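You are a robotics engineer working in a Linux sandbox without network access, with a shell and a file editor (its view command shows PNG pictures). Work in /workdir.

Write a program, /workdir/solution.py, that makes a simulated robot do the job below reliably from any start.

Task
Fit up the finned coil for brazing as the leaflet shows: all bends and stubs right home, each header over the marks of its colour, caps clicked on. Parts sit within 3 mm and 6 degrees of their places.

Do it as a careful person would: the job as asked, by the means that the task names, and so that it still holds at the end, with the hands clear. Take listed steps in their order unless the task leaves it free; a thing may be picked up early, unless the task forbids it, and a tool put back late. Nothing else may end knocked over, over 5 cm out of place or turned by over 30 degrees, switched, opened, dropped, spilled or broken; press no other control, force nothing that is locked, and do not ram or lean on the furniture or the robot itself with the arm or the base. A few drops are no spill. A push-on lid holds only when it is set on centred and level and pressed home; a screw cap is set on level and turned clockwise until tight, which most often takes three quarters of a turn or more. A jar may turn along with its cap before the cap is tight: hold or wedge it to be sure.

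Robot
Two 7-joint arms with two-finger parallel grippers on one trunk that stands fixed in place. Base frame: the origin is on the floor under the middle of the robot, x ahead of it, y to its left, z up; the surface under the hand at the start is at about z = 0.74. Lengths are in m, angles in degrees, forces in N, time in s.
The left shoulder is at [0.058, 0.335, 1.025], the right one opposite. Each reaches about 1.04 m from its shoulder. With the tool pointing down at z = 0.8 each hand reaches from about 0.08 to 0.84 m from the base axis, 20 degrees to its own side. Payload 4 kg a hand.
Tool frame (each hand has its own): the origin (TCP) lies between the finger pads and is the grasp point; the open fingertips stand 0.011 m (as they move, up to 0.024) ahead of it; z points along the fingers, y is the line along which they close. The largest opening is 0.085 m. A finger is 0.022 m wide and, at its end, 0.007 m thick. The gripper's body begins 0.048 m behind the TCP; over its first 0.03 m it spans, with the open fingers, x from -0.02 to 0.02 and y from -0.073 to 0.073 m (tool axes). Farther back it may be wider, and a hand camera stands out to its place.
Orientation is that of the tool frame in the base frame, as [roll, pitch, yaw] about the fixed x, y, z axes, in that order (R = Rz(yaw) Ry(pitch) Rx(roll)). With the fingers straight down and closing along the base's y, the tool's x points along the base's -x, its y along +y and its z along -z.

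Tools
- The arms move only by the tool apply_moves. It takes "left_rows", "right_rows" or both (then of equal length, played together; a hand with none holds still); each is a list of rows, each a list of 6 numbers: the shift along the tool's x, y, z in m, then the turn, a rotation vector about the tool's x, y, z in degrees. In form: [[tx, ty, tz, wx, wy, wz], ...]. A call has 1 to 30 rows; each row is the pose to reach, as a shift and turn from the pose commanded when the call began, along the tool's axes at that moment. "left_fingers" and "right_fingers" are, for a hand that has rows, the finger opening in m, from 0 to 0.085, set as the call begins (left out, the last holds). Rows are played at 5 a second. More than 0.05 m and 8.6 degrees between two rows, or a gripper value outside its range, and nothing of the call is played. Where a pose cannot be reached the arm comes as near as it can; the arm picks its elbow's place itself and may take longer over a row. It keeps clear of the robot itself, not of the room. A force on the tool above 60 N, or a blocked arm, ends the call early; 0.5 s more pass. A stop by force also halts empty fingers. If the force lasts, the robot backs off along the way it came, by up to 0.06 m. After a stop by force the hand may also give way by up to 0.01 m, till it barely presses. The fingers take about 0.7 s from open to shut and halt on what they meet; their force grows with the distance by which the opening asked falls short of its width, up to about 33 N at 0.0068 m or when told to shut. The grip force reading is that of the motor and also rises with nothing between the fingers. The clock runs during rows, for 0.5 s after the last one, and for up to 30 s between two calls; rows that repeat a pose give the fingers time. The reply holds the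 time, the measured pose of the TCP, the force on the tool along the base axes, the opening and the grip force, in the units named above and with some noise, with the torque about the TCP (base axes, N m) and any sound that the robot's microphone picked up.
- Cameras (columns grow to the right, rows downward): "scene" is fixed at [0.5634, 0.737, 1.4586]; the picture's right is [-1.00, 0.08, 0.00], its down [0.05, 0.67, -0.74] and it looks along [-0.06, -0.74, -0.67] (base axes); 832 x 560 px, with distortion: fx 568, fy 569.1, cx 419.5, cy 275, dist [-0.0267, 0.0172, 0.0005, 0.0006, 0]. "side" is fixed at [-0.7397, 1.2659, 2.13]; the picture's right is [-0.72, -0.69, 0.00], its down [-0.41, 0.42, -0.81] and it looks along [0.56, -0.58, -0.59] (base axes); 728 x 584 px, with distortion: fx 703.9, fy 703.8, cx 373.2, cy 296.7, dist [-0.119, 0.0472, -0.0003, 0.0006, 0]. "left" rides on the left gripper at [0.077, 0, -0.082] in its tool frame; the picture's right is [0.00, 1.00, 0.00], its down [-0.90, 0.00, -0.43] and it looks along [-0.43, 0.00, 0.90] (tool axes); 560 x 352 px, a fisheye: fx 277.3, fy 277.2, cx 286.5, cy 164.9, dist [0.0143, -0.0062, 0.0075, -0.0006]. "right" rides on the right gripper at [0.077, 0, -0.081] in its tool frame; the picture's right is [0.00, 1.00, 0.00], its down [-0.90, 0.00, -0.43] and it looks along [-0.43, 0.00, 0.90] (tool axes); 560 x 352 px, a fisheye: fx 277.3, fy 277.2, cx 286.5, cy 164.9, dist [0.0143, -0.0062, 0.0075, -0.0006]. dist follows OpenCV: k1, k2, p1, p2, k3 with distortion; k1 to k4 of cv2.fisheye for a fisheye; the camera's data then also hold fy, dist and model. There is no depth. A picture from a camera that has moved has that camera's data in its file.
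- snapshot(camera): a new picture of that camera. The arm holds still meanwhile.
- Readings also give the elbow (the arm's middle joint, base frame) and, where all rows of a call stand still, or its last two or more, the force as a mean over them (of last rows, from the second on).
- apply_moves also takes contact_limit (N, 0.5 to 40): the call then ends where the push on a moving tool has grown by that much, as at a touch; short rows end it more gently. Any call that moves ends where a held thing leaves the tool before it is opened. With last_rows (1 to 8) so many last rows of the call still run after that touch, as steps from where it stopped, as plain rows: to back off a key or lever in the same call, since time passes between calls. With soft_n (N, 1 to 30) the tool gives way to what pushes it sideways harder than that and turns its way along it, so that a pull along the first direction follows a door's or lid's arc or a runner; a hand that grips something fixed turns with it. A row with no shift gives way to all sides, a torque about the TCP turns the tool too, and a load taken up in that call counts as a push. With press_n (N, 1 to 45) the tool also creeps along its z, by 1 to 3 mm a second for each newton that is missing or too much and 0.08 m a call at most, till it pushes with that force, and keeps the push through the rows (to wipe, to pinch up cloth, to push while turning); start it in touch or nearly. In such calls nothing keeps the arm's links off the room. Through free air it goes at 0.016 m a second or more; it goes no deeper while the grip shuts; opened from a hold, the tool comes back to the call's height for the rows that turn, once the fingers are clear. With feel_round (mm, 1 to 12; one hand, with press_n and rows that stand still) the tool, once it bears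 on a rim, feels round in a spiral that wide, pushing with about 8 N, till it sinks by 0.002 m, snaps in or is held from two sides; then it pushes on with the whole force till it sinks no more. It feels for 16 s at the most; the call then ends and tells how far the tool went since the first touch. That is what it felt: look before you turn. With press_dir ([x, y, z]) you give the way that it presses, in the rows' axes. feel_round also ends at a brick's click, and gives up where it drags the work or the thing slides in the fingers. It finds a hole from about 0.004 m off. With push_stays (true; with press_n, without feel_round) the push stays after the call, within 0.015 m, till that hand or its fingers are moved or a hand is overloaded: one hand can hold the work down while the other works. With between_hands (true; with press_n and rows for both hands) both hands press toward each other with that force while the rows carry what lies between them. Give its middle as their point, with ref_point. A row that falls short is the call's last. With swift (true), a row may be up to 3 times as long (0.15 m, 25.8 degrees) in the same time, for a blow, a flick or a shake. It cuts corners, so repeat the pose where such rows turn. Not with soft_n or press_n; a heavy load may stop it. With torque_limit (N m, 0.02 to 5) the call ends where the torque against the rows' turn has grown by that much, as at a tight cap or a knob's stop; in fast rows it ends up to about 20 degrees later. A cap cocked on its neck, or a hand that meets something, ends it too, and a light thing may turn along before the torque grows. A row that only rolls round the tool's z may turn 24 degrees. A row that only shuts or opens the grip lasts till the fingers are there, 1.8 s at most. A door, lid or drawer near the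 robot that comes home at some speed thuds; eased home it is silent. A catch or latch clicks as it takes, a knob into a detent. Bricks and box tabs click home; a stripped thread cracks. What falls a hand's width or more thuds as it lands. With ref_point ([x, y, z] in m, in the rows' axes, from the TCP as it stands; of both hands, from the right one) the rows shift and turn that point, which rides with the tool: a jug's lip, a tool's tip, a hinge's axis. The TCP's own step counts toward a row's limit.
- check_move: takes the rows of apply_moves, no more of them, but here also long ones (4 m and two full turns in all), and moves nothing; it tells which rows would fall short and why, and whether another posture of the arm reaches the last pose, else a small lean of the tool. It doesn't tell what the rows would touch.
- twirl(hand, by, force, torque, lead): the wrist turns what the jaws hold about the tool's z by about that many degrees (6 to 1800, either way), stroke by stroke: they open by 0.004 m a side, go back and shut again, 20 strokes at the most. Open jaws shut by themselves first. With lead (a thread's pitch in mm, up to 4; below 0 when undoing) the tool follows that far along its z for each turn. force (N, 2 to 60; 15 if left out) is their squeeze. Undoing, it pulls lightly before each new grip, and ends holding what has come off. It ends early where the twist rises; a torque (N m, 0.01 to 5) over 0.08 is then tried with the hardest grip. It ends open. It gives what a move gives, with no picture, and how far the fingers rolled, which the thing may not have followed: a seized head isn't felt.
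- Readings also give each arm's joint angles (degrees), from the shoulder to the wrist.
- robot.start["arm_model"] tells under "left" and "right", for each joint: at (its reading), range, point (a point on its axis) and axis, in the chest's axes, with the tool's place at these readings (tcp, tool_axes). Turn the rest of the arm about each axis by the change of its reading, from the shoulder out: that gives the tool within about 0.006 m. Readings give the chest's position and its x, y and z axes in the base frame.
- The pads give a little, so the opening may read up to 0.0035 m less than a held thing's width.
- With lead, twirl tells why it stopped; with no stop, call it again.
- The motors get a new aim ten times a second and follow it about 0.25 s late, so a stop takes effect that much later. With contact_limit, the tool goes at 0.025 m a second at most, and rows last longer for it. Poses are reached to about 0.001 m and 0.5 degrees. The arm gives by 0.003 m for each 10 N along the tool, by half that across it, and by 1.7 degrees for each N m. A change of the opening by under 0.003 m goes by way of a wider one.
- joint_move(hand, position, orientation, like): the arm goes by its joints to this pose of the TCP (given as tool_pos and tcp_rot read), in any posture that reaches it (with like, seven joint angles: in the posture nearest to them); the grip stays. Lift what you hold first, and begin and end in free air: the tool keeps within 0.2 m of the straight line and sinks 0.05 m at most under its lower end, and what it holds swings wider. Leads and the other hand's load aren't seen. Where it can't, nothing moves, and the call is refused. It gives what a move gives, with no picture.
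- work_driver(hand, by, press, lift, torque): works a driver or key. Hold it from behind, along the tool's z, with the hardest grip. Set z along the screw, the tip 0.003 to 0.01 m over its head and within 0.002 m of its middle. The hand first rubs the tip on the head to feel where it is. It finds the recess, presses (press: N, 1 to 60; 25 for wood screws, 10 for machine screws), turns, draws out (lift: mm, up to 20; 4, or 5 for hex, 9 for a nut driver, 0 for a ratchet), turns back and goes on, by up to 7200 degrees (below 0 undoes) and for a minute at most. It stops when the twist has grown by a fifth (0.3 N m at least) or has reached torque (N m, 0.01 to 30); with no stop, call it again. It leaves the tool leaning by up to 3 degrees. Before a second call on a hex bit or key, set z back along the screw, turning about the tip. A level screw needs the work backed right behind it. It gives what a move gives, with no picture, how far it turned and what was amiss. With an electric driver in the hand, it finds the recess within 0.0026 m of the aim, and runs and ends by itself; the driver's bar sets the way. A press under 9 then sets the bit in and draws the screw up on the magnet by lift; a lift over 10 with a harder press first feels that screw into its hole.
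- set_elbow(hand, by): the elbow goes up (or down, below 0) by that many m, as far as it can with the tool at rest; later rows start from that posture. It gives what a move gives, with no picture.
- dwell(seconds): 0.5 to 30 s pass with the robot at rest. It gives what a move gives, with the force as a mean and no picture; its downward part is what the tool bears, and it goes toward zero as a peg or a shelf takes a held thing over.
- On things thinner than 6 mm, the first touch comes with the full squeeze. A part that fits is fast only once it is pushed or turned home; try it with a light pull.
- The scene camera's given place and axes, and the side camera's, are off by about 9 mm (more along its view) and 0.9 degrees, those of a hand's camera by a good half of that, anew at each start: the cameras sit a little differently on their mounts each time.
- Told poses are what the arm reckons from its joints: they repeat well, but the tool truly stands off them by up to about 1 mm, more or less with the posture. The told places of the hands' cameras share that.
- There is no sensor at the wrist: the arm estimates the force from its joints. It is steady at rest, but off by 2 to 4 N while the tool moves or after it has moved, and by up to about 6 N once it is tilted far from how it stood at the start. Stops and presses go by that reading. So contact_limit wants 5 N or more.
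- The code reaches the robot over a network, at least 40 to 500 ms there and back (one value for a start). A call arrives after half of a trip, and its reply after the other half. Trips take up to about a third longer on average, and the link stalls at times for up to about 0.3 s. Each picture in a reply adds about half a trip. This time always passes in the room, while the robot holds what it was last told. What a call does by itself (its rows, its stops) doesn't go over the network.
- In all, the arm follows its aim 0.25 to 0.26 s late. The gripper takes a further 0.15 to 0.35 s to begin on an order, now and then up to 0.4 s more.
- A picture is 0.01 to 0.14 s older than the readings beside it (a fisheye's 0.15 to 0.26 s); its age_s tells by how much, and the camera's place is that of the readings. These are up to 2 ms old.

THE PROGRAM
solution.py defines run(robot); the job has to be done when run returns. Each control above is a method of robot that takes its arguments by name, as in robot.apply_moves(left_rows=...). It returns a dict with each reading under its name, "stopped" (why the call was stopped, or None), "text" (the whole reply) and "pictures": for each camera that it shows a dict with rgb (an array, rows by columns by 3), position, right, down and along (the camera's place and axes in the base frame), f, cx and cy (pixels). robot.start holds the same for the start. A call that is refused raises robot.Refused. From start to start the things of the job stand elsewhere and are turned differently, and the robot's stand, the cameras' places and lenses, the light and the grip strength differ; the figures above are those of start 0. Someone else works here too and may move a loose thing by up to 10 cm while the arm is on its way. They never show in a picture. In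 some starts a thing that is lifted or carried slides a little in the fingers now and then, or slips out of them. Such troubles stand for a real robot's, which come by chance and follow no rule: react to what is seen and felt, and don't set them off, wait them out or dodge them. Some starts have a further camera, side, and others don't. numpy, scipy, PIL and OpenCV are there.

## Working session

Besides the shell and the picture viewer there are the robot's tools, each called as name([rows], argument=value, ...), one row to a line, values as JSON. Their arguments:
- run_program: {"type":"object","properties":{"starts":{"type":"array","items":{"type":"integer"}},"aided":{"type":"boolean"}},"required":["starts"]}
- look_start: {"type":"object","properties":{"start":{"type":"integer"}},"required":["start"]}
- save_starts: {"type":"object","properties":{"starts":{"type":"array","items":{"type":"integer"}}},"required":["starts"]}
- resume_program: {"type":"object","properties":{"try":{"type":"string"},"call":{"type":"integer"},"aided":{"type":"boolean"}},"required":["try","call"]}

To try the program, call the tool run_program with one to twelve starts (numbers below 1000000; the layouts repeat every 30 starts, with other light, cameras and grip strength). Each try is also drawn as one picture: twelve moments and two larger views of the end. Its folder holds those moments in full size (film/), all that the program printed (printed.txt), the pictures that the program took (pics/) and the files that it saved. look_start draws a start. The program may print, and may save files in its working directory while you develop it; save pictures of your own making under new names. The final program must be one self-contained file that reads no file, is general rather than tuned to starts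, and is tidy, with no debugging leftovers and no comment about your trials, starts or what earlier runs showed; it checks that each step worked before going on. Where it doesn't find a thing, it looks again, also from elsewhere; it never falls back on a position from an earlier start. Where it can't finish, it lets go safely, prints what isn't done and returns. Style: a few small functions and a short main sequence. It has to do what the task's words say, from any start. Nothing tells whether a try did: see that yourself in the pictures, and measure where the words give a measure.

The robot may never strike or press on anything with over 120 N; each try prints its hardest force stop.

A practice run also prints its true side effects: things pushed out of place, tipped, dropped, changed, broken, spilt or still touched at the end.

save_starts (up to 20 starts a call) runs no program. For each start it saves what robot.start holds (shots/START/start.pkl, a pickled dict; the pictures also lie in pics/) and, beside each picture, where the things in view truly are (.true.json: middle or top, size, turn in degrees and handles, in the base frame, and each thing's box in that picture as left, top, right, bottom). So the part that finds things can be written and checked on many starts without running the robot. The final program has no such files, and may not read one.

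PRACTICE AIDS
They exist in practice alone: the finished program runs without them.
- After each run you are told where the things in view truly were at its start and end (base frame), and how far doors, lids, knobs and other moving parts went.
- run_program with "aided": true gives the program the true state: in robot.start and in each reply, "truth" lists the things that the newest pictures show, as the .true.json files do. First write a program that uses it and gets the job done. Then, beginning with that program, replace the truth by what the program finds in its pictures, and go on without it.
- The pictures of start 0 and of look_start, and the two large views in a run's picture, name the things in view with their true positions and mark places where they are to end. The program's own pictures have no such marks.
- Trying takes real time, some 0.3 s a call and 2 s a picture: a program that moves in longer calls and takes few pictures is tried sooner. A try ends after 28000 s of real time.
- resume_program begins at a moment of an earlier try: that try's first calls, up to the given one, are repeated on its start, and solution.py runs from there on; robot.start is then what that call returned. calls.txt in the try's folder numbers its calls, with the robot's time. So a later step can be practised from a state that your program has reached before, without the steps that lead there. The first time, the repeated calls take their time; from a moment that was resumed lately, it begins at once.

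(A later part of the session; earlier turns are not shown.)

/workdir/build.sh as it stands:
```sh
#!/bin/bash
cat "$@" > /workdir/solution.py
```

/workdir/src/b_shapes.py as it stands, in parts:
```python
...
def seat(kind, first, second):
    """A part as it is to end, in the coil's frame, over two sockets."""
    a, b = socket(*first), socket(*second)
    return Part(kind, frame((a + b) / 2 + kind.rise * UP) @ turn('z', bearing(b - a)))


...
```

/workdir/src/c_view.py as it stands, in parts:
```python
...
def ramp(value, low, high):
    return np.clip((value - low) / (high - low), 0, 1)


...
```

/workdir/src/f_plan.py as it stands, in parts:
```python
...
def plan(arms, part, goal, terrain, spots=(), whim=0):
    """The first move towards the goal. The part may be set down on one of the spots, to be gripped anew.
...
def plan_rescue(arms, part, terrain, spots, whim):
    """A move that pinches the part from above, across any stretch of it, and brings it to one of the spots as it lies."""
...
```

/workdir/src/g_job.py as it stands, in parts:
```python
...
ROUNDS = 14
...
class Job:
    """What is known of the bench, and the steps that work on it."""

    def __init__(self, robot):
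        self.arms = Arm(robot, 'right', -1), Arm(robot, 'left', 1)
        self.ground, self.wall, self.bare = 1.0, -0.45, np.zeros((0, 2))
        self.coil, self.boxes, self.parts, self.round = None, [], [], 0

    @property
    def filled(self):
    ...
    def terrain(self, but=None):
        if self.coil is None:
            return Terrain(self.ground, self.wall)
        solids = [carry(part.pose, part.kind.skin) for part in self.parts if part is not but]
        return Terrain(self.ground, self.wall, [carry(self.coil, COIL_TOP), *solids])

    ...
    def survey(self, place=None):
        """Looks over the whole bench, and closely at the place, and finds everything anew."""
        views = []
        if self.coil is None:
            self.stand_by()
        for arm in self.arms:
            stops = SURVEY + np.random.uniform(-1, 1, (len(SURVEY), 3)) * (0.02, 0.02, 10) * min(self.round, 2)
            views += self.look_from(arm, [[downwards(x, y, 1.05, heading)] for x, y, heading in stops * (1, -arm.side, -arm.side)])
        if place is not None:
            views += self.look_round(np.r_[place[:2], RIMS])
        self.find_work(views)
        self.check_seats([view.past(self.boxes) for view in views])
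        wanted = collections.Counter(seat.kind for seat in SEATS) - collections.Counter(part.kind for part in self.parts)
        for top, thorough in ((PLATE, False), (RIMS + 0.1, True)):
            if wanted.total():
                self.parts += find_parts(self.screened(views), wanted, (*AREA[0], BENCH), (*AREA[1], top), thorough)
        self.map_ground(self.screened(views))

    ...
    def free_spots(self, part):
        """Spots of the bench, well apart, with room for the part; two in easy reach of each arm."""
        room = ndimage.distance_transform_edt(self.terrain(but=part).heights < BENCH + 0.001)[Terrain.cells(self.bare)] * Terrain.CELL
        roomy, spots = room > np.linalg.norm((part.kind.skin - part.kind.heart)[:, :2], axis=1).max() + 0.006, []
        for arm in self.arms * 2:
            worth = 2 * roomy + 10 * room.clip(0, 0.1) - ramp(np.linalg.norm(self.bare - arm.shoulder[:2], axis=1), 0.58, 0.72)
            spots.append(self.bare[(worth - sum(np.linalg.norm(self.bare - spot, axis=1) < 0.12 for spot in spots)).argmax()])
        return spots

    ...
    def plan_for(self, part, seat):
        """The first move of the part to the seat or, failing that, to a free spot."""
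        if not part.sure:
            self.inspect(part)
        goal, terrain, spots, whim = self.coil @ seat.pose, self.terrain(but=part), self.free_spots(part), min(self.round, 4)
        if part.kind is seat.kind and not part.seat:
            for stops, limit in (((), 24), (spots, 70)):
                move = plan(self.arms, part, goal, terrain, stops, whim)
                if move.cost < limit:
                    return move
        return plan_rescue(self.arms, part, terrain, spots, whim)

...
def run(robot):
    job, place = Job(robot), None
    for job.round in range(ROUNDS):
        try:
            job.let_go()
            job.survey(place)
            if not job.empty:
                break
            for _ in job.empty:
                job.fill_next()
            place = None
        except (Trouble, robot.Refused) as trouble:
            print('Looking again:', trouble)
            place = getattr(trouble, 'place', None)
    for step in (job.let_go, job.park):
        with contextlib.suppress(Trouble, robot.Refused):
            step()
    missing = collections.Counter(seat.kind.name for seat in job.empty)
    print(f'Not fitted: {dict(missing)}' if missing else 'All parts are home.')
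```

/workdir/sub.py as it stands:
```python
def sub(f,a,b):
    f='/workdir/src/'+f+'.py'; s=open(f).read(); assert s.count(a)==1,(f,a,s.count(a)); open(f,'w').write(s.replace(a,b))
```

View /workdir/tmp/a.png

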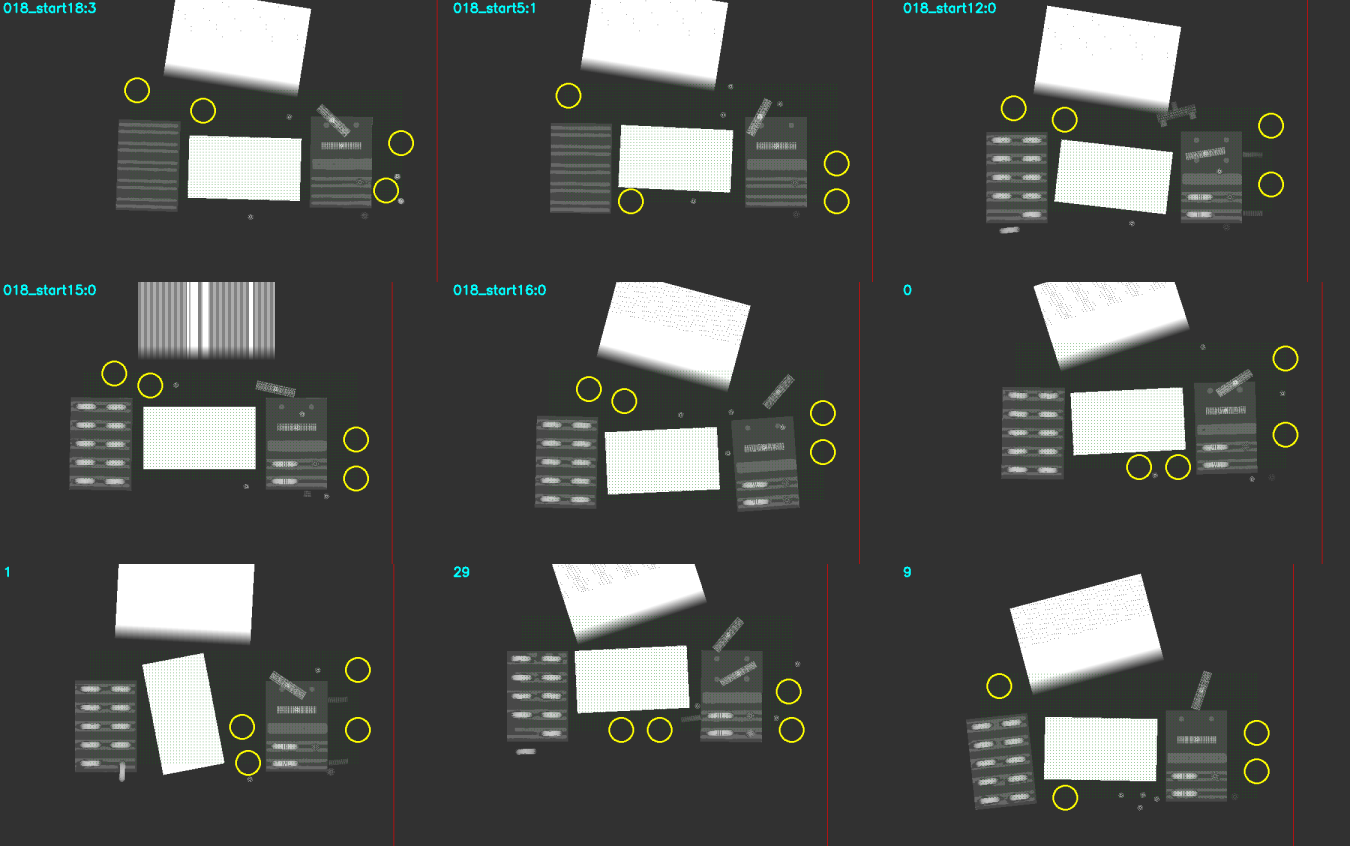

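View /workdir/start0/pics/000_side.png

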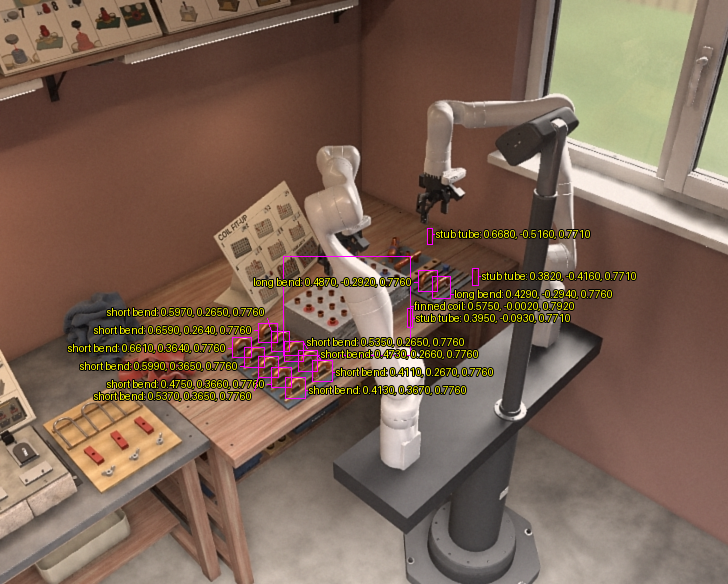

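```bash
cd /workdir; python - <<'E'
from sub import sub
sub('g_job',"(((), 24), (spots, 70))","(((), 24), (spots, 120))")
sub('g_job',"""        roomy, spots = room > np.linalg.norm((part.kind.skin - part.kind.heart)[:, :2], axis=1).max() + 0.006, []
        for arm in self.arms * 2:
            worth = 2 * roomy + 10 * room.clip(0, 0.1) - ramp(np.linalg.norm(self.bare - arm.shoulder[:2], axis=1), 0.58, 0.72)
""","""        roomy, spots = room > np.linalg.norm((part.kind.skin - part.kind.heart)[:, :2], axis=1).max() + 0.006, []
        comfort = 10 * np.minimum(room, (self.bare[:, 1] - self.wall) / 2).clip(0, 0.1) + 0.1 * self.whim * np.random.random(len(room))
        for arm in self.arms * 2:
            worth = 2 * roomy + comfort - ramp(np.linalg.norm(self.bare - arm.shoulder[:2], axis=1), 0.58, 0.72)
""")
sub('g_job',"""        goal, terrain, spots, whim = self.coil @ seat.pose, self.terrain(but=part), self.free_spots(part), min(self.round, 4)
""","""        goal, terrain, spots = self.coil @ seat.pose, self.terrain(but=part), self.free_spots(part)
""")
sub('g_job',"move = plan(self.arms, part, goal, terrain, stops, whim)","move = plan(self.arms, part, goal, terrain, stops, self.whim)")
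sub('g_job',"return plan_rescue(self.arms, part, terrain, spots, whim)","return plan_rescue(self.arms, part, terrain, spots, self.whim)")
sub('g_job',"(0.02, 0.02, 10) * min(self.round, 2)","(0.02, 0.02, 10) * min(self.whim, 2)")
sub('g_job',"self.coil, self.boxes, self.parts, self.round = None, [], [], 0","self.coil, self.boxes, self.parts, self.whim = None, [], [], 0")
sub('g_job',"    for job.round in range(ROUNDS):","    for _ in range(ROUNDS):")
sub('g_job',"            place = getattr(trouble, 'place', None)","            place, job.whim = getattr(trouble, 'place', None), min(job.whim + 1, 4)")
sub('g_job','''    """What is known of the bench, and the steps that work on it."""''','''    """What is known of the bench, and the steps that work on it. whim grows with each trouble and varies the next try."""''')
E
export OMP_NUM_THREADS=1 OPENBLAS_NUM_THREADS=1; timeout 570 python c12.py 018_start5:1 018_start18:3 1 12 2>&1 | cut -c1-600; ./build.sh src/*.py; cp -r src old/src_0130
```

```text
018_start5:1 wall -0.65: 11rF1:10(0/0)R 1r:47(0/0)R 11r:43(0/0)R 11r:29(42/48)R 7s
018_start18:3 wall -0.70: 11r:11(0/0)R 11r:29(42/48)R 16r:24(30/30)R 18r:23(23/0) 6s
1 wall -0.55: 14r:33(0/0)R 14r:19(45/45) 15r:33(0/0)R 15l:19(45/45) 18r:18(15/30) 12s
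12 wall -0.60: 14r:21(39/45) 15r:13(20/20)R 15r:20(45/45) 17r:58(31/30)R 17r:28(40/45)R 18r:35(15/15) 12s
```

run_program(starts=[19,20,22,23,24,25])

```text
start 19: the program ran to its end; ended at 1579 s after 1056 calls; force stops 0; side effects: none; picture: runs/019_start19/film.png
truly, at the start (base frame, m): finned coil middle [0.488, 0.144, 0.792], turned -84.0 degrees; short bend middle [0.324, 0.52, 0.776], turned -90.0 degrees; short bend middle [0.324, 0.42, 0.776], turned -90.0 degrees; short bend middle [0.386, 0.52, 0.776], turned -90.0 degrees; short bend middle [0.386, 0.42, 0.776], turned -90.0 degrees; short bend middle [0.448, 0.52, 0.776], turned -90.0 degrees; short bend middle [0.448, 0.42, 0.776], turned -90.0 degrees; short bend middle [0.51, 0.52, 0.776], turned -90.0 degrees; short bend middle [0.51, 0.42, 0.776], turned -90.0 degrees; short bend middle [0.572, 0.52, 0.776], turned -90.0 degrees; short bend middle [0.572, 0.42, 0.776], turned -90.0 degrees; long bend middle [0.324, -0.14, 0.776], turned -90.0 degrees; long bend middle [0.382, -0.14, 0.776], turned -90.0 degrees; stub tube middle [0.64, 0.174, 0.771], turned -126.0 degrees; stub tube middle [0.326, 0.024, 0.771], turned 61.0 degrees; stub tube middle [0.65, -0.236, 0.771], turned 125.0 degrees
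truly, at the end (base frame, m): finned coil middle [0.488, 0.144, 0.792], turned -84.0 degrees; short bend middle [0.571, 0.077, 0.857], turned 96.0 degrees; short bend middle [0.433, 0.188, 0.857], turned -174.0 degrees; short bend middle [0.527, 0.022, 0.857], turned -83.0 degrees; short bend middle [0.427, 0.011, 0.857], turned -84.0 degrees; short bend middle [0.472, 0.066, 0.857], turned 96.0 degrees; short bend middle [0.549, 0.276, 0.857], turned -84.0 degrees; short bend middle [0.417, 0.111, 0.857], turned 96.0 degrees; short bend middle [0.478, 0.242, 0.857], turned 6.0 degrees; short bend middle [0.538, 0.149, 0.857], turned 6.0 degrees; short bend middle [0.533, 0.199, 0.857], turned 6.0 degrees; long bend middle [0.491, 0.119, 0.857], turned -39.0 degrees; long bend middle [0.425, 0.263, 0.857], turned 51.0 degrees; stub tube middle [0.497, 0.296, 0.861], turned -28.0 degrees; stub tube middle [0.398, 0.285, 0.861], turned 152.0 degrees; stub tube middle [0.579, 0.002, 0.861], turned -29.0 degrees
Looking again: the left arm was held up, or lost its load
Looking again: the red header does not go home
Looking again: the left arm has no clear way
Looking again: the left arm has no clear way
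Looking again: the left arm has no clear way
Looking again: the left arm has no clear way
Looking again: the left arm has no clear way
Looking again: the left arm has no clear way
Looking again: the left arm has no clear way
Looking again: the left arm has no clear way
Looking again: the left arm has no clear way
Looking again: the left arm has no clear way
Looking again: the left arm has no clear way
Looking again: the left arm has no clear way
Not fitted: {'red header': 1, 'blue header': 1, 'red cap': 1, 'blue cap': 1}
views 110 real 997 cpu 48 mem 305 elbow -0.36

start 20: the program ran to its end; ended at 1589 s after 1094 calls; force stops 0; side effects: none; picture: runs/019_start20/film.png
truly, at the start (base frame, m): finned coil middle [0.42, 0.037, 0.792], turned -92.0 degrees; short bend middle [0.269, 0.428, 0.776], turned -94.0 degrees; short bend middle [0.263, 0.328, 0.776], turned -94.0 degrees; short bend middle [0.331, 0.424, 0.776], turned -94.0 degrees; short bend middle [0.325, 0.325, 0.776], turned -94.0 degrees; short bend middle [0.393, 0.421, 0.776], turned -94.0 degrees; short bend middle [0.386, 0.321, 0.776], turned -94.0 degrees; short bend middle [0.454, 0.417, 0.776], turned -94.0 degrees; short bend middle [0.448, 0.317, 0.776], turned -94.0 degrees; short bend middle [0.516, 0.413, 0.776], turned -94.0 degrees; short bend middle [0.51, 0.313, 0.776], turned -94.0 degrees; long bend middle [0.274, -0.24, 0.776], turned -90.0 degrees; long bend middle [0.332, -0.24, 0.776], turned -90.0 degrees; stub tube middle [0.244, 0.041, 0.771], turned -96.0 degrees; stub tube middle [0.564, -0.132, 0.771], turned 87.0 degrees; stub tube middle [0.585, -0.179, 0.771], turned -155.0 degrees
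truly, at the end (base frame, m): finned coil middle [0.42, 0.037, 0.792], turned -92.0 degrees; short bend middle [0.392, -0.037, 0.857], turned -93.0 degrees; short bend middle [0.34, -0.085, 0.857], turned -92.0 degrees; short bend middle [0.47, 0.035, 0.857], turned 178.0 degrees; short bend middle [0.492, -0.041, 0.857], turned 88.0 degrees; short bend middle [0.424, 0.136, 0.857], turned -3.0 degrees; short bend middle [0.372, 0.089, 0.857], turned 177.0 degrees; short bend middle [0.344, 0.015, 0.857], turned -92.0 degrees; short bend middle [0.5, 0.159, 0.857], turned 88.0 degrees; short bend middle [0.472, 0.085, 0.857], turned -2.0 degrees; short bend middle [0.44, -0.089, 0.857], turned -92.0 degrees; long bend middle [0.376, 0.163, 0.857], turned 43.0 degrees; long bend middle [0.419, 0.011, 0.857], turned 133.0 degrees; stub tube middle [0.352, 0.19, 0.861], turned -154.0 degrees; stub tube middle [0.389, -0.112, 0.861], turned -157.0 degrees; stub tube middle [0.452, 0.186, 0.861], turned -116.0 degrees
All parts are home.
views 114 real 978 cpu 51 mem 392 elbow -0.46

start 22: the program ran to its end; ended at 1658 s after 1190 calls; force stops 0; side effects: none; picture: runs/019_start22/film.png
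truly, at the start (base frame, m): finned coil middle [0.491, -0.059, 0.792], turned -97.0 degrees; short bend middle [0.374, 0.32, 0.776], turned -90.0 degrees; short bend middle [0.374, 0.22, 0.776], turned -90.0 degrees; short bend middle [0.436, 0.32, 0.776], turned -90.0 degrees; short bend middle [0.436, 0.22, 0.776], turned -90.0 degrees; short bend middle [0.498, 0.32, 0.776], turned -90.0 degrees; short bend middle [0.498, 0.22, 0.776], turned -90.0 degrees; short bend middle [0.56, 0.32, 0.776], turned -90.0 degrees; short bend middle [0.56, 0.22, 0.776], turned -90.0 degrees; short bend middle [0.622, 0.32, 0.776], turned -90.0 degrees; short bend middle [0.622, 0.22, 0.776], turned -90.0 degrees; long bend middle [0.374, -0.34, 0.776], turned -90.0 degrees; long bend middle [0.432, -0.34, 0.776], turned -90.0 degrees; stub tube middle [0.324, -0.139, 0.771], turned -85.0 degrees; stub tube middle [0.643, -0.085, 0.771], turned 19.0 degrees; stub tube middle [0.516, -0.303, 0.78], turned -19.0 degrees
truly, at the end (base frame, m): finned coil middle [0.491, -0.059, 0.792], turned -97.0 degrees; short bend middle [0.401, -0.173, 0.857], turned -97.0 degrees; short bend middle [0.581, 0.056, 0.857], turned -97.0 degrees; short bend middle [0.547, -0.015, 0.857], turned 173.0 degrees; short bend middle [0.448, -0.003, 0.857], turned -7.0 degrees; short bend middle [0.457, -0.13, 0.857], turned -97.0 degrees; short bend middle [0.556, -0.143, 0.857], turned -97.0 degrees; short bend middle [0.414, -0.074, 0.857], turned 83.0 degrees; short bend middle [0.504, 0.04, 0.857], turned -7.0 degrees; short bend middle [0.5, -0.186, 0.857], turned -97.0 degrees; short bend middle [0.541, -0.065, 0.857], turned -7.0 degrees; long bend middle [0.488, -0.084, 0.857],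 turned -52.0 degrees; long bend middle [0.457, 0.071, 0.857], turned -142.0 degrees; stub tube middle [0.535, 0.087, 0.861], turned 93.0 degrees; stub tube middle [0.435, 0.099, 0.861], turned 173.0 degrees; stub tube middle [0.448, -0.204, 0.861], turned 136.0 degrees
Looking again: the fingers missed the red cap
All parts are home.
views 138 real 1056 cpu 67 mem 401 elbow -0.53

start 23: the program ran to its end; ended at 2331 s after 1357 calls; force stops 0; side effects: none; picture: runs/019_start23/film.png
truly, at the start (base frame, m): finned coil middle [0.518, 0.045, 0.792], turned -90.0 degrees; short bend middle [0.367, 0.42, 0.776], turned -88.0 degrees; short bend middle [0.37, 0.32, 0.776], turned -88.0 degrees; short bend middle [0.429, 0.422, 0.776], turned -88.0 degrees; short bend middle [0.432, 0.322, 0.776], turned -88.0 degrees; short bend middle [0.491, 0.424, 0.776], turned -88.0 degrees; short bend middle [0.494, 0.325, 0.776], turned -88.0 degrees; short bend middle [0.553, 0.427, 0.776], turned -88.0 degrees; short bend middle [0.556, 0.327, 0.776], turned -88.0 degrees; short bend middle [0.615, 0.429, 0.776], turned -88.0 degrees; short bend middle [0.618, 0.329, 0.776], turned -88.0 degrees; long bend middle [0.374, -0.24, 0.776], turned -90.0 degrees; long bend middle [0.432, -0.24, 0.776], turned -90.0 degrees; stub tube middle [0.386, -0.061, 0.771], turned -59.0 degrees; stub tube middle [0.659, -0.057, 0.771], turned 35.0 degrees; stub tube middle [0.577, -0.485, 0.771], turned -37.0 degrees
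truly, at the end (base frame, m): finned coil middle [0.518, 0.045, 0.792], turned -90.0 degrees; short bend middle [0.593, -0.03, 0.857], turned -90.0 degrees; short bend middle [0.593, 0.17, 0.857], turned -90.0 degrees; short bend middle [0.443, -0.08, 0.857], turned 90.0 degrees; short bend middle [0.443, 0.02, 0.857], turned 90.0 degrees; short bend middle [0.493, -0.03, 0.857], turned 90.0 degrees; short bend middle [0.468, 0.095, 0.857], turned 180.0 degrees; short bend middle [0.543, -0.08, 0.857], turned 90.0 degrees; short bend middle [0.518, 0.145, 0.857], turned -180.0 degrees; short bend middle [0.568, 0.095, 0.857], turned -180.0 degrees; short bend middle [0.568, 0.045, 0.857], turned -180.0 degrees; long bend middle [0.468, 0.17, 0.857], turned 45.0 degrees; long bend middle [0.518, 0.02, 0.857], turned -45.0 degrees; stub tube middle [0.593, -0.105, 0.861], turned -146.0 degrees; stub tube middle [0.493, -0.105, 0.861], turned 124.0 degrees; stub tube middle [0.543, 0.195, 0.861], turned 123.0 degrees
Looking again: the left arm was held up, or lost its load
Looking again: a stub is not where it was
All parts are home.
views 157 real 1336 cpu 79 mem 418 elbow -0.43

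start 24: the program ran to its end; ended at 1320 s after 916 calls; force stops 0; side effects: none; picture: runs/019_start24/film.png
truly, at the start (base frame, m): finned coil middle [0.541, 0.09, 0.792], turned -92.0 degrees; short bend middle [0.419, 0.46, 0.776], turned -90.0 degrees; short bend middle [0.419, 0.36, 0.776], turned -90.0 degrees; short bend middle [0.481, 0.46, 0.776], turned -90.0 degrees; short bend middle [0.481, 0.36, 0.776], turned -90.0 degrees; short bend middle [0.543, 0.46, 0.776], turned -90.0 degrees; short bend middle [0.543, 0.36, 0.776], turned -90.0 degrees; short bend middle [0.605, 0.46, 0.776], turned -90.0 degrees; short bend middle [0.605, 0.36, 0.776], turned -90.0 degrees; short bend middle [0.667, 0.46, 0.776], turned -90.0 degrees; short bend middle [0.667, 0.36, 0.776], turned -90.0 degrees; long bend middle [0.424, -0.19, 0.776], turned -90.0 degrees; long bend middle [0.482, -0.19, 0.776], turned -90.0 degrees; stub tube middle [0.567, -0.324, 0.78], turned 114.0 degrees; stub tube middle [0.415, -0.345, 0.771], turned -104.0 degrees; stub tube middle [0.381, -0.263, 0.771], turned 17.0 degrees
truly, at the end (base frame, m): finned coil middle [0.541, 0.09, 0.792], turned -92.0 degrees; short bend middle [0.462, -0.033, 0.857], turned -91.0 degrees; short bend middle [0.492, 0.141, 0.857], turned 179.0 degrees; short bend middle [0.465, 0.067, 0.857], turned 89.0 degrees; short bend middle [0.592, 0.139, 0.857], turned 178.0 degrees; short bend middle [0.514, 0.016, 0.857], turned -91.0 degrees; short bend middle [0.614, 0.013, 0.857], turned -91.0 degrees; short bend middle [0.59, 0.089, 0.857], turned 179.0 degrees; short bend middle [0.543, 0.19, 0.857], turned 179.0 degrees; short bend middle [0.562, -0.035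, 0.857], turned 88.0 degrees; short bend middle [0.619, 0.213, 0.857], turned -92.0 degrees; long bend middle [0.54, 0.065, 0.857], turned -47.0 degrees; long bend middle [0.494, 0.216, 0.857], turned -137.0 degrees; stub tube middle [0.612, -0.062, 0.861], turned 95.0 degrees; stub tube middle [0.512, -0.059, 0.861], turned -62.0 degrees; stub tube middle [0.57, 0.239, 0.861], turned -124.0 degrees
All parts are home.
views 97 real 829 cpu 44 mem 383 elbow -0.38

start 25: the program ran to its end; ended at 5909 s after 4004 calls; force stops 0; side effects: none; picture: runs/019_start25/film.png
truly, at the start (base frame, m): finned coil middle [0.518, -0.005, 0.792], turned -90.0 degrees; short bend middle [0.352, 0.357, 0.776], turned -83.0 degrees; short bend middle [0.364, 0.258, 0.776], turned -83.0 degrees; short bend middle [0.414, 0.364, 0.776], turned -83.0 degrees; short bend middle [0.426, 0.265, 0.776], turned -83.0 degrees; short bend middle [0.476, 0.371, 0.776], turned -83.0 degrees; short bend middle [0.487, 0.272, 0.776], turned -83.0 degrees; short bend middle [0.537, 0.378, 0.776], turned -83.0 degrees; short bend middle [0.549, 0.279, 0.776], turned -83.0 degrees; short bend middle [0.599, 0.385, 0.776], turned -83.0 degrees; short bend middle [0.61, 0.286, 0.776], turned -83.0 degrees; long bend middle [0.374, -0.29, 0.776], turned -90.0 degrees; long bend middle [0.432, -0.29, 0.776], turned -90.0 degrees; stub tube middle [0.703, 0.041, 0.771], turned -17.0 degrees; stub tube middle [0.669, -0.144, 0.771], turned 23.0 degrees; stub tube middle [0.327, -0.241, 0.771], turned -140.0 degrees
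truly, at the end (base frame, m): finned coil middle [0.518, -0.005, 0.792], turned -90.0 degrees; short bend middle [0.493, -0.08, 0.857], turned 90.0 degrees; short bend middle [0.593, -0.08, 0.857], turned 90.0 degrees; short bend middle [0.443, -0.13, 0.857], turned 90.0 degrees; short bend middle [0.543, -0.13, 0.857], turned -90.0 degrees; short bend middle [0.568, -0.005, 0.857], turned 0.0 degrees; short bend middle [0.443, -0.03, 0.857], turned 90.0 degrees; short bend middle [0.468, 0.045, 0.857], turned 0.0 degrees; short bend middle [0.593, 0.12, 0.857], turned 90.0 degrees; short bend middle [0.518, 0.095, 0.857], turned -180.0 degrees; short bend middle [0.568, 0.045, 0.857], turned -180.0 degrees; long bend middle [0.518, -0.03, 0.857], turned -45.0 degrees; long bend middle [0.468, 0.12, 0.857], turned -135.0 degrees; stub tube middle [0.543, 0.145, 0.861], turned -79.0 degrees; stub tube middle [0.593, -0.155, 0.861], turned 127.0 degrees; stub tube middle [0.493, -0.155, 0.861], turned -61.0 degrees
Looking again: the right arm was held up, or lost its load
Looking again: the red cap does not go home
Looking again: the red cap does not go home
Looking again: the red cap does not go home
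Looking again: a red cap is not where it was
Looking again: a red cap is not where it was
Looking again: a red cap is not where it was
Looking again: a red cap is not where it was
Looking again: a red cap is not where it was
Looking again: a red cap is not where it was
Looking again: the red cap does not go home
Looking again: the red cap does not go home
Looking again: the red cap does not go home
Looking again: the red cap does not go home
Not fitted: {'red cap': 1, 'blue cap': 1}
views 548 real 3986 cpu 315 mem 536 elbow -0.47
```

```bash
cd /workdir; grep -v "home_share" runs/019_start19/dev.txt | tail -42 | cut -c1-230; echo ======; grep -v "home_share" runs/019_start25/dev.txt | sed -n '/seat 17/,$p' | cut -c1-210 | head -120
```

```text
      1353.5 take_hold/grip [0.6388 0.1733 0.7939] F [-0.1, -2.2, 1.6] w 0.0156  
   insert coil v103 share 0.78 d [ 0.4 -0.6  0.   0.   0.  -0. ] 
   lower insert -2.4 off [-0.3  0.2]
      1372.5 insert/push_home [0.4967 0.2946 0.8841] F [-1.3, -2.9, 0.8] w 0.0156 in row 8 (left hand): the force on the tool changed by as much as w 
      1373.8 release/grip [0.4967 0.2947 0.884 ] F [-1.0, -2.2, -0.3] w 0.0312  
seat 14 stub right cost 8.3 direct True from [ 0.4326 -0.3242  0.7379] lean 0 tool lean 0/0 home z 0.8875 real 856
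   take_hold stub v104 share 0.69 d [-1.3 -0.8  0.  -0.1  0.1 -0. ] gap 1.5
      1404.8 take_hold/grip [ 0.4314 -0.3253  0.7956] F [-1.7, 0.7, -2.2] w 0.0156  
   insert coil v105 share 0.74 d [ 1.8 -0.9  0.  -0.   0.   0. ] 
   lower insert -1.9 off [-1.1  0.6]
      1422.7 insert/push_home [ 0.4809 -0.0084  0.8857] F [-3.2, 0.0, 1.0] w 0.0156 in row 8 (right hand): the force on the tool changed by as much as  
      1423.9 release/grip [ 0.482  -0.0088  0.8856] F [-0.8, -0.8, 0.0] w 0.0312  
seat 15 stub right cost 8.7 direct True from [ 0.6508 -0.2358  0.7376] lean 0 tool lean 0/0 home z 0.8875 real 886
   take_hold stub v106 share 0.54 d [-1.3  0.5 -0.   0.  -0.1  0. ] gap 1.5
      1446.0 take_hold/grip [ 0.6493 -0.2354  0.7943] F [-0.3, 1.0, -1.6] w 0.0156  
   insert coil v107 share 0.75 d [ 1.2 -1.   0.  -0.   0.   0.1] 
   lower insert -1.0 off [-0.8  0.7]
      1470.8 insert/push_home [0.5798 0.0027 0.8856] F [-1.1, 1.0, 0.1] w 0.0156 in row 10 (right hand): the force on the tool changed by as much as 
      1472.0 release/grip [0.5805 0.0016 0.8846] F [0.9, 0.1, -1.7] w 0.0312  
seat 16 red header left cost 12.8 direct True from [ 0.5195 -0.1412  0.7487] lean 0 tool lean 0/0 home z 0.9205 real 915
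   take_hold red header v108 share 0.77 d [-0.6  0.9  0.1  0.1 -0.  -0.3] gap 1.3
      1504.4 take_hold/grip [ 0.5192 -0.1399  0.7912] F [-1.3, -0.5, 2.0] w 0.0216  
   insert coil v109 share 0.81 d [ 0.1 -0.5  0.  -0.   0.   0. ] 
   lower insert 14.9 off [ 0.3 -0.1]
   lower insert 15.1 off [0.8 0.4]
   lower insert 15.0 off [0.4 0.2]
      1552.1 insert/feel_in [0.4409 0.2831 0.9352] F [-1.0, -2.5, 6.9] w 0.0216  
      1568.9 insert/feel_in [0.4368 0.2796 0.9345] F [0.3, -2.7, 9.0] w 0.0216  
TROUBLE the red header does not go home [0.44644014 0.28979559 0.92037055] after v 109
TROUBLE the left arm has no clear way None after v 109
TROUBLE the left arm has no clear way None after v 109
TROUBLE the left arm has no clear way None after v 109
TROUBLE the left arm has no clear way None after v 109
TROUBLE the left arm has no clear way None after v 109
TROUBLE the left arm has no clear way None after v 109
TROUBLE the left arm has no clear way None after v 109
TROUBLE the left arm has no clear way None after v 109
TROUBLE the left arm has no clear way None after v 109
TROUBLE the left arm has no clear way None after v 109
TROUBLE the left arm has no clear way None after v 109
TROUBLE the left arm has no clear way None after v 109
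TROUBLE the left arm has no clear way None after v 109
======
seat 17 blue header right cost 9.6 direct True from [ 0.6351 -0.3007  0.7497] lean 0 tool lean 15/15 home z 0.9230 real 739
   take_hold blue header v87 share 0.73 d [0.2 0.3 0.3 0.3 0.1 0.1] gap 0.6
      1207.2 take_hold/grip [ 0.6338 -0.2968  0.795 ] F [-0.2, -0.8, 2.0] w 0.0277  
   insert coil v88 share 0.85 d [-0.2 -0.1  0.   0.  -0.   0. ] 
   lower insert 1.4 off [0.8 1.4]
      1224.3 insert/push_home [ 0.5401 -0.1528  0.9242] F [-2.3, -0.6, 2.2] w 0.0277 in row 9 (right hand): the force on the tool changed by as much as  
      1225.5 release/grip [ 0.5401 -0.1544  0.9231] F [-1.4, -0.4, 0.7] w 0.0437  
   inspect red cap v89-93 lean 0 90 gap 4.8
seat 18 red cap right cost 41.4 direct False from [ 0.3223 -0.4122  0.7497] lean 90 tool lean 15/0 home z 0.7727 real 782
   take_hold red cap v94 share 0.55 d [ 1.4 -1.6 -0.  -0.  -0.   1. ] gap 2.2
      1280.5 take_hold/grip [ 0.3318 -0.42    0.7707] F [-1.7, -1.3, 2.6] w 0.0215  
   lower set_down -2.6 off [-0.   0.2]
      1295.3 set_down/release/grip [ 0.3706 -0.4998  0.7705] F [-0.6, 0.4, 2.9] w 0.0371  
   inspect red cap v95-99 lean 90 90 gap 2.9
seat 18 red cap right cost 19.6 direct True from [ 0.3611 -0.5003  0.7499] lean 90 tool lean 45/45 home z 0.9509 real 824
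   take_hold red cap v100 share 0.67 d [ 1.  -0.2 -0.1 -0.   0.   0.8] gap 1.2
      1357.2 take_hold/grip [ 0.3866 -0.4961  0.7655] F [0.6, -1.0, 4.5] w 0.0211  
   insert coil v101 share 0.56 d [ 0.9  0.6 -0.  -0.  -0.  -0. ] 
   lower insert 18.6 off [-0.3  0.9]
   lower insert 18.3 off [0.4 1.2]
   lower insert 18.8 off [0.5 0.7]
      1403.5 insert/feel_in [0.5    0.1253 0.97  ] F [2.3, -1.6, 11.6] w 0.0211  
      1420.3 insert/feel_in [0.4934 0.127  0.9702] F [2.3, -1.2, 11.5] w 0.0211  
TROUBLE the red cap does not go home [0.49704104 0.13042572 0.95181724] after v 101
   lower let_go/set_down 3.7 off [0.5 0.2]
      1443.8 let_go/set_down/release/grip [ 0.5575 -0.4862  0.7685] F [0.2, -1.2, 3.1] w 0.0371  
   find_work coil v* share 0.75 d [-1.7  0.6  0.   0.   0.   0. ] 
SURVEY v102-130 filled 18 loose 2 real 1059 [('red cap', [0.55, -0.498, 0.741], 0), ('blue cap', [0.433, -0.391, 0.76], 0)]
   inspect red cap v131-135 lean 0 171 gap 3.2
seat 18 red cap right cost 58.8 direct False from [ 0.5513 -0.5002  0.7574] lean 171 tool lean 37/45 home z 0.7671 real 1096
   take_hold red cap v136 share 0.73 d [ 0.1  0.7  0.  -0.  -0.  -0.1] gap 0.7
      1758.6 take_hold/grip [ 0.5519 -0.485   0.7673] F [-0.7, -0.5, 2.4] w 0.0222  
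   lower set_down 1.5 off [-0.5 -0. ]
      1782.6 set_down/release/grip [ 0.6089 -0.4955  0.7683] F [-1.8, -1.0, 1.2] w 0.0382  
   inspect red cap v137-141 lean 90 90 gap 5.1
seat 18 red cap right cost 23.2 direct True from [ 0.606  -0.5166  0.7498] lean 90 tool lean 45/45 home z 0.9509 real 1139
   take_hold red cap v142 share 0.64 d [-0.9  0.3 -0.  -0.   0.   1.3] gap 1.3
      1845.8 take_hold/grip [ 0.6071 -0.493   0.7656] F [-1.4, -0.9, 2.8] w 0.0211  
   insert coil v143 share 0.77 d [-1.1  0.9  0.   0.   0.  -0. ] 
   lower insert 16.6 off [0.4 0.2]
   lower insert 16.7 off [0.7 0.6]
   lower insert 16.6 off [-0.  -0.3]
      1897.2 insert/feel_in [0.4825 0.1325 0.9669] F [0.3, -2.0, 8.3] w 0.0211  
      1914.0 insert/feel_in [0.483  0.1388 0.967 ] F [-2.5, -2.5, 10.6] w 0.0211  
TROUBLE the red cap does not go home [0.48920498 0.13028964 0.95039004] after v 143
   lower let_go/set_down 1.9 off [-0.7  0.3]
      1932.8 let_go/set_down/release/grip [ 0.4136 -0.4919  0.7652] F [1.5, -0.2, 2.6] w 0.0371  
   find_work coil v* share 0.75 d [-1.8  0.5  0.   0.   0.   0. ] 
SURVEY v144-172 filled 18 loose 2 real 1376 [('red cap', [0.4, -0.5, 0.74], 0), ('blue cap', [0.433, -0.391, 0.76], 0)]
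   inspect red cap v173-177 lean 0 159 gap 3.5
seat 18 red cap right cost 62.3 direct False from [ 0.4019 -0.5025  0.7558] lean 159 tool lean 25/45 home z 0.7671 real 1413
   take_hold red cap v178 share 0.51 d [-1.   0.4 -0.  -0.   0.   0.3] gap 1.1
      2254.6 take_hold/grip [ 0.4015 -0.4906  0.7688] F [0.1, 0.8, 0.7] w 0.0226  
   lower set_down 2.0 off [-0.3  0.3]
      2276.9 set_down/release/grip [ 0.4064 -0.5099  0.7685] F [1.2, -1.4, 4.0] w 0.0382  
   inspect red cap v179-183 lean 90 90 gap 11.3
seat 18 red cap right cost 21.7 direct True from [ 0.3911 -0.5034  0.7498] lean 90 tool lean 45/45 home z 0.9488 real 1461
   take_hold red cap v184 share 0.59 d [-0.6 -1.4  0.1  0.  -0.  -1.9] gap 1.9
      2339.9 take_hold/grip [ 0.4124 -0.5048  0.7648] F [1.2, -1.2, 5.4] w 0.0211  
   insert coil v185 share 0.67 d [ 0.4  0.5  0.  -0.   0.  -0. ] 
   lower insert 15.1 off [0.4 1.3]
   lower insert 18.1 off [0.  0.9]
   lower insert 15.2 off [ 0.2 -0. ]
      2389.2 insert/feel_in [0.4956 0.1343 0.9638] F [2.5, -1.4, 12.1] w 0.0211  
      2406.0 insert/feel_in [0.4962 0.1281 0.964 ] F [3.1, 0.3, 10.5] w 0.0211  
TROUBLE the red cap does not go home [0.50065211 0.13254657 0.94892021] after v 185
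   lower let_go/set_down -1.6 off [ 0.  -0.6]
      2421.8 let_go/set_down/release/grip [ 0.3856 -0.4999  0.7648] F [2.0, -0.2, 3.4] w 0.016  
   find_work coil v* share 0.72 d [-1.6  0.6  0.   0.   0.   0. ] 
SURVEY v186-214 filled 18 loose 2 real 1682 [('red cap', [0.54, -0.455, 0.741], 0), ('blue cap', [0.433, -0.39, 0.76], 0)]
TROUBLE a red cap is not where it was [ 0.5400685  -0.45531595  0.74798913] after v 219
   find_work coil v* share 0.74 d [ 3.2  0.6  0.  -0.   0.   0.1] 
SURVEY v220-248 filled 18 loose 2 real 1847 [('red cap', [0.54, -0.456, 0.739], 0), ('blue cap', [0.433, -0.391, 0.76], 0)]
   inspect red cap v249-253 lean 0 90 gap 3.6
seat 18 red cap right cost 46.6 direct False from [ 0.5354 -0.4625  0.7474] lean 90 tool lean 15/15 home z 0.7719 real 1876
   take_hold red cap v254 share 0.44 d [-0.  -1.2  0.   0.  -0.  -0. ] gap 1.2
TROUBLE a red cap is not where it was [ 0.53924519 -0.45652645  0.74740129] after v 254
   find_work coil v* share 0.74 d [ 3.2  0.8  0.  -0.   0.   0. ] 
SURVEY v255-283 filled 18 loose 2 real 2011 [('red cap', [0.54, -0.456, 0.739], 0), ('blue cap', [0.433, -0.391, 0.76], 0)]
TROUBLE a red cap is not where it was [ 0.53988944 -0.45623243  0.74644315] after v 288
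   find_work coil v* share 0.74 d [ 3.2 -4.3  0.   0.   0.   0. ] 
SURVEY v289-317 filled 18 loose 2 real 2175 [('red cap', [0.539, -0.456, 0.754], 172), ('blue cap', [0.433, -0.391, 0.76], 0)]
TROUBLE a red cap is not where it was [ 0.5394344  -0.45584417  0.74696818] after v 322
   find_work coil v* share 0.75 d [-1.8  0.7  0.  -0.   0.   0.1] 
SURVEY v323-351 filled 18 loose 2 real 2343 [('red cap', [0.54, -0.457, 0.752], 180), ('blue cap', [0.433, -0.391, 0.76], 0)]
   inspect red cap v352-356 lean 180 90 gap 6.2
seat 18 red cap right cost 47.2 direct False from [ 0.5363 -0.4625  0.7475] lean 90 tool lean 15/0 home z 0.7727 real 2375
   take_hold red cap v357 share 0.43 d [-0.7 -0.5 -0.  -0.   0.   0.5] gap 1.0
TROUBLE a red cap is not where it was [ 0.53930933 -0.45608779  0.74749171] after v 357
   find_work coil v* share 0.71 d [-1.9  0.6  0.   0.   0.   0.1] 
SURVEY v358-386 filled 18 loose 2 real 2544 [('red cap', [0.54, -0.456, 0.74], 0), ('blue cap', [0.433, -0.391, 0.76], 0)]
TROUBLE a red cap is not where it was [ 0.53982517 -0.45598078  0.7466789 ] after v 391
   find_work coil v* share 0.71 d [-1.8  0.7  0.  -0.   0.   0. ] 
SURVEY v392-420 filled 18 loose 2 real 2764 [('red cap', [0.54, -0.456, 0.74], 0), ('blue cap', [0.433, -0.391, 0.761], 0)]
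   inspect red cap v421-425 lean 0 167 gap 3.2
seat 18 red cap right cost 65.6 direct False from [ 0.5404 -0.4583  0.7558] lean 167 tool lean 33/45 home z 0.7671 real 2806
   take_hold red cap v426 share 0.60 d [ 0.3 -0.4  0.1 -0.   0.   0.1] gap 0.5
      4478.6 take_hold/grip [ 0.5427 -0.4455  0.7676] F [-0.2, -2.4, 0.9] w 0.0218  
   lower set_down -0.6 off [1.1 0.2]
      4500.7 set_down/release/grip [ 0.58   -0.4947  0.7662] F [-0.3, -0.7, -0.9] w 0.0371  
   inspect red cap v427-431 lean 90 90 gap 6.5
seat 18 red cap right cost 22.5 direct True from [ 0.5805 -0.5137  0.7503] lean 90 tool lean 45/45 home z 0.9488 real 2861
   take_hold red cap v432 share 0.47 d [-1.   0.6 -0.  -0.  -0.   2.5] gap 1.8
      4555.4 take_hold/grip [ 0.5808 -0.4907  0.7648] F [0.6, -0.2, 1.9] w 0.0211  
   insert coil v433 share 0.71 d [ 0.6  0.3  0.  -0.   0.  -0. ] 
   lower insert 17.4 off [0.5 0.6]
   lower insert 17.4 off [0.4 0.6]
   lower insert 17.2 off [0.3 0.5]
      4600.9 insert/feel_in [0.4951 0.1357 0.9667] F [3.4, -2.6, 9.3] w 0.0211  
      4617.7 insert/feel_in [0.4925 0.1413 0.9667] F [-0.6, -4.9, 9.4] w 0.0211  
TROUBLE the red cap does not go home [0.50038362 0.1331243  0.94936898] after v 433
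   lower let_go/set_down -0.8 off [-0.3 -0.2]
      4636.0 let_go/set_down/release/grip [ 0.396  -0.5102  0.7649] F [0.6, -2.2, 2.5] w 0.0371  
   find_work coil v* share 0.72 d [-1.8  0.7  0.   0.   0.   0. ] 
SURVEY v434-462 filled 18 loose 2 real 3149 [('red cap', [0.373, -0.51, 0.748], 90), ('blue cap', [0.433, -0.391, 0.76], 0)]
   inspect red cap v463-467 lean 90 90 gap 1.5
seat 18 red cap right cost 23.7 direct True from [ 0.373  -0.5107  0.7498] lean 90 tool lean 45/45 home z 0.9488 real 3198
   take_hold red cap v468 share 0.56 d [ 1.3 -0.2 -0.2 -0.   0.   1.4] gap 1.6
      4942.9 take_hold/grip [ 0.3964 -0.5083  0.765 ] F [0.3, -2.2, 8.0] w 0.0211  
   insert coil v469 share 0.76 d [ 0.5 -0.  -0.  -0.  -0.  -0. ] 
```

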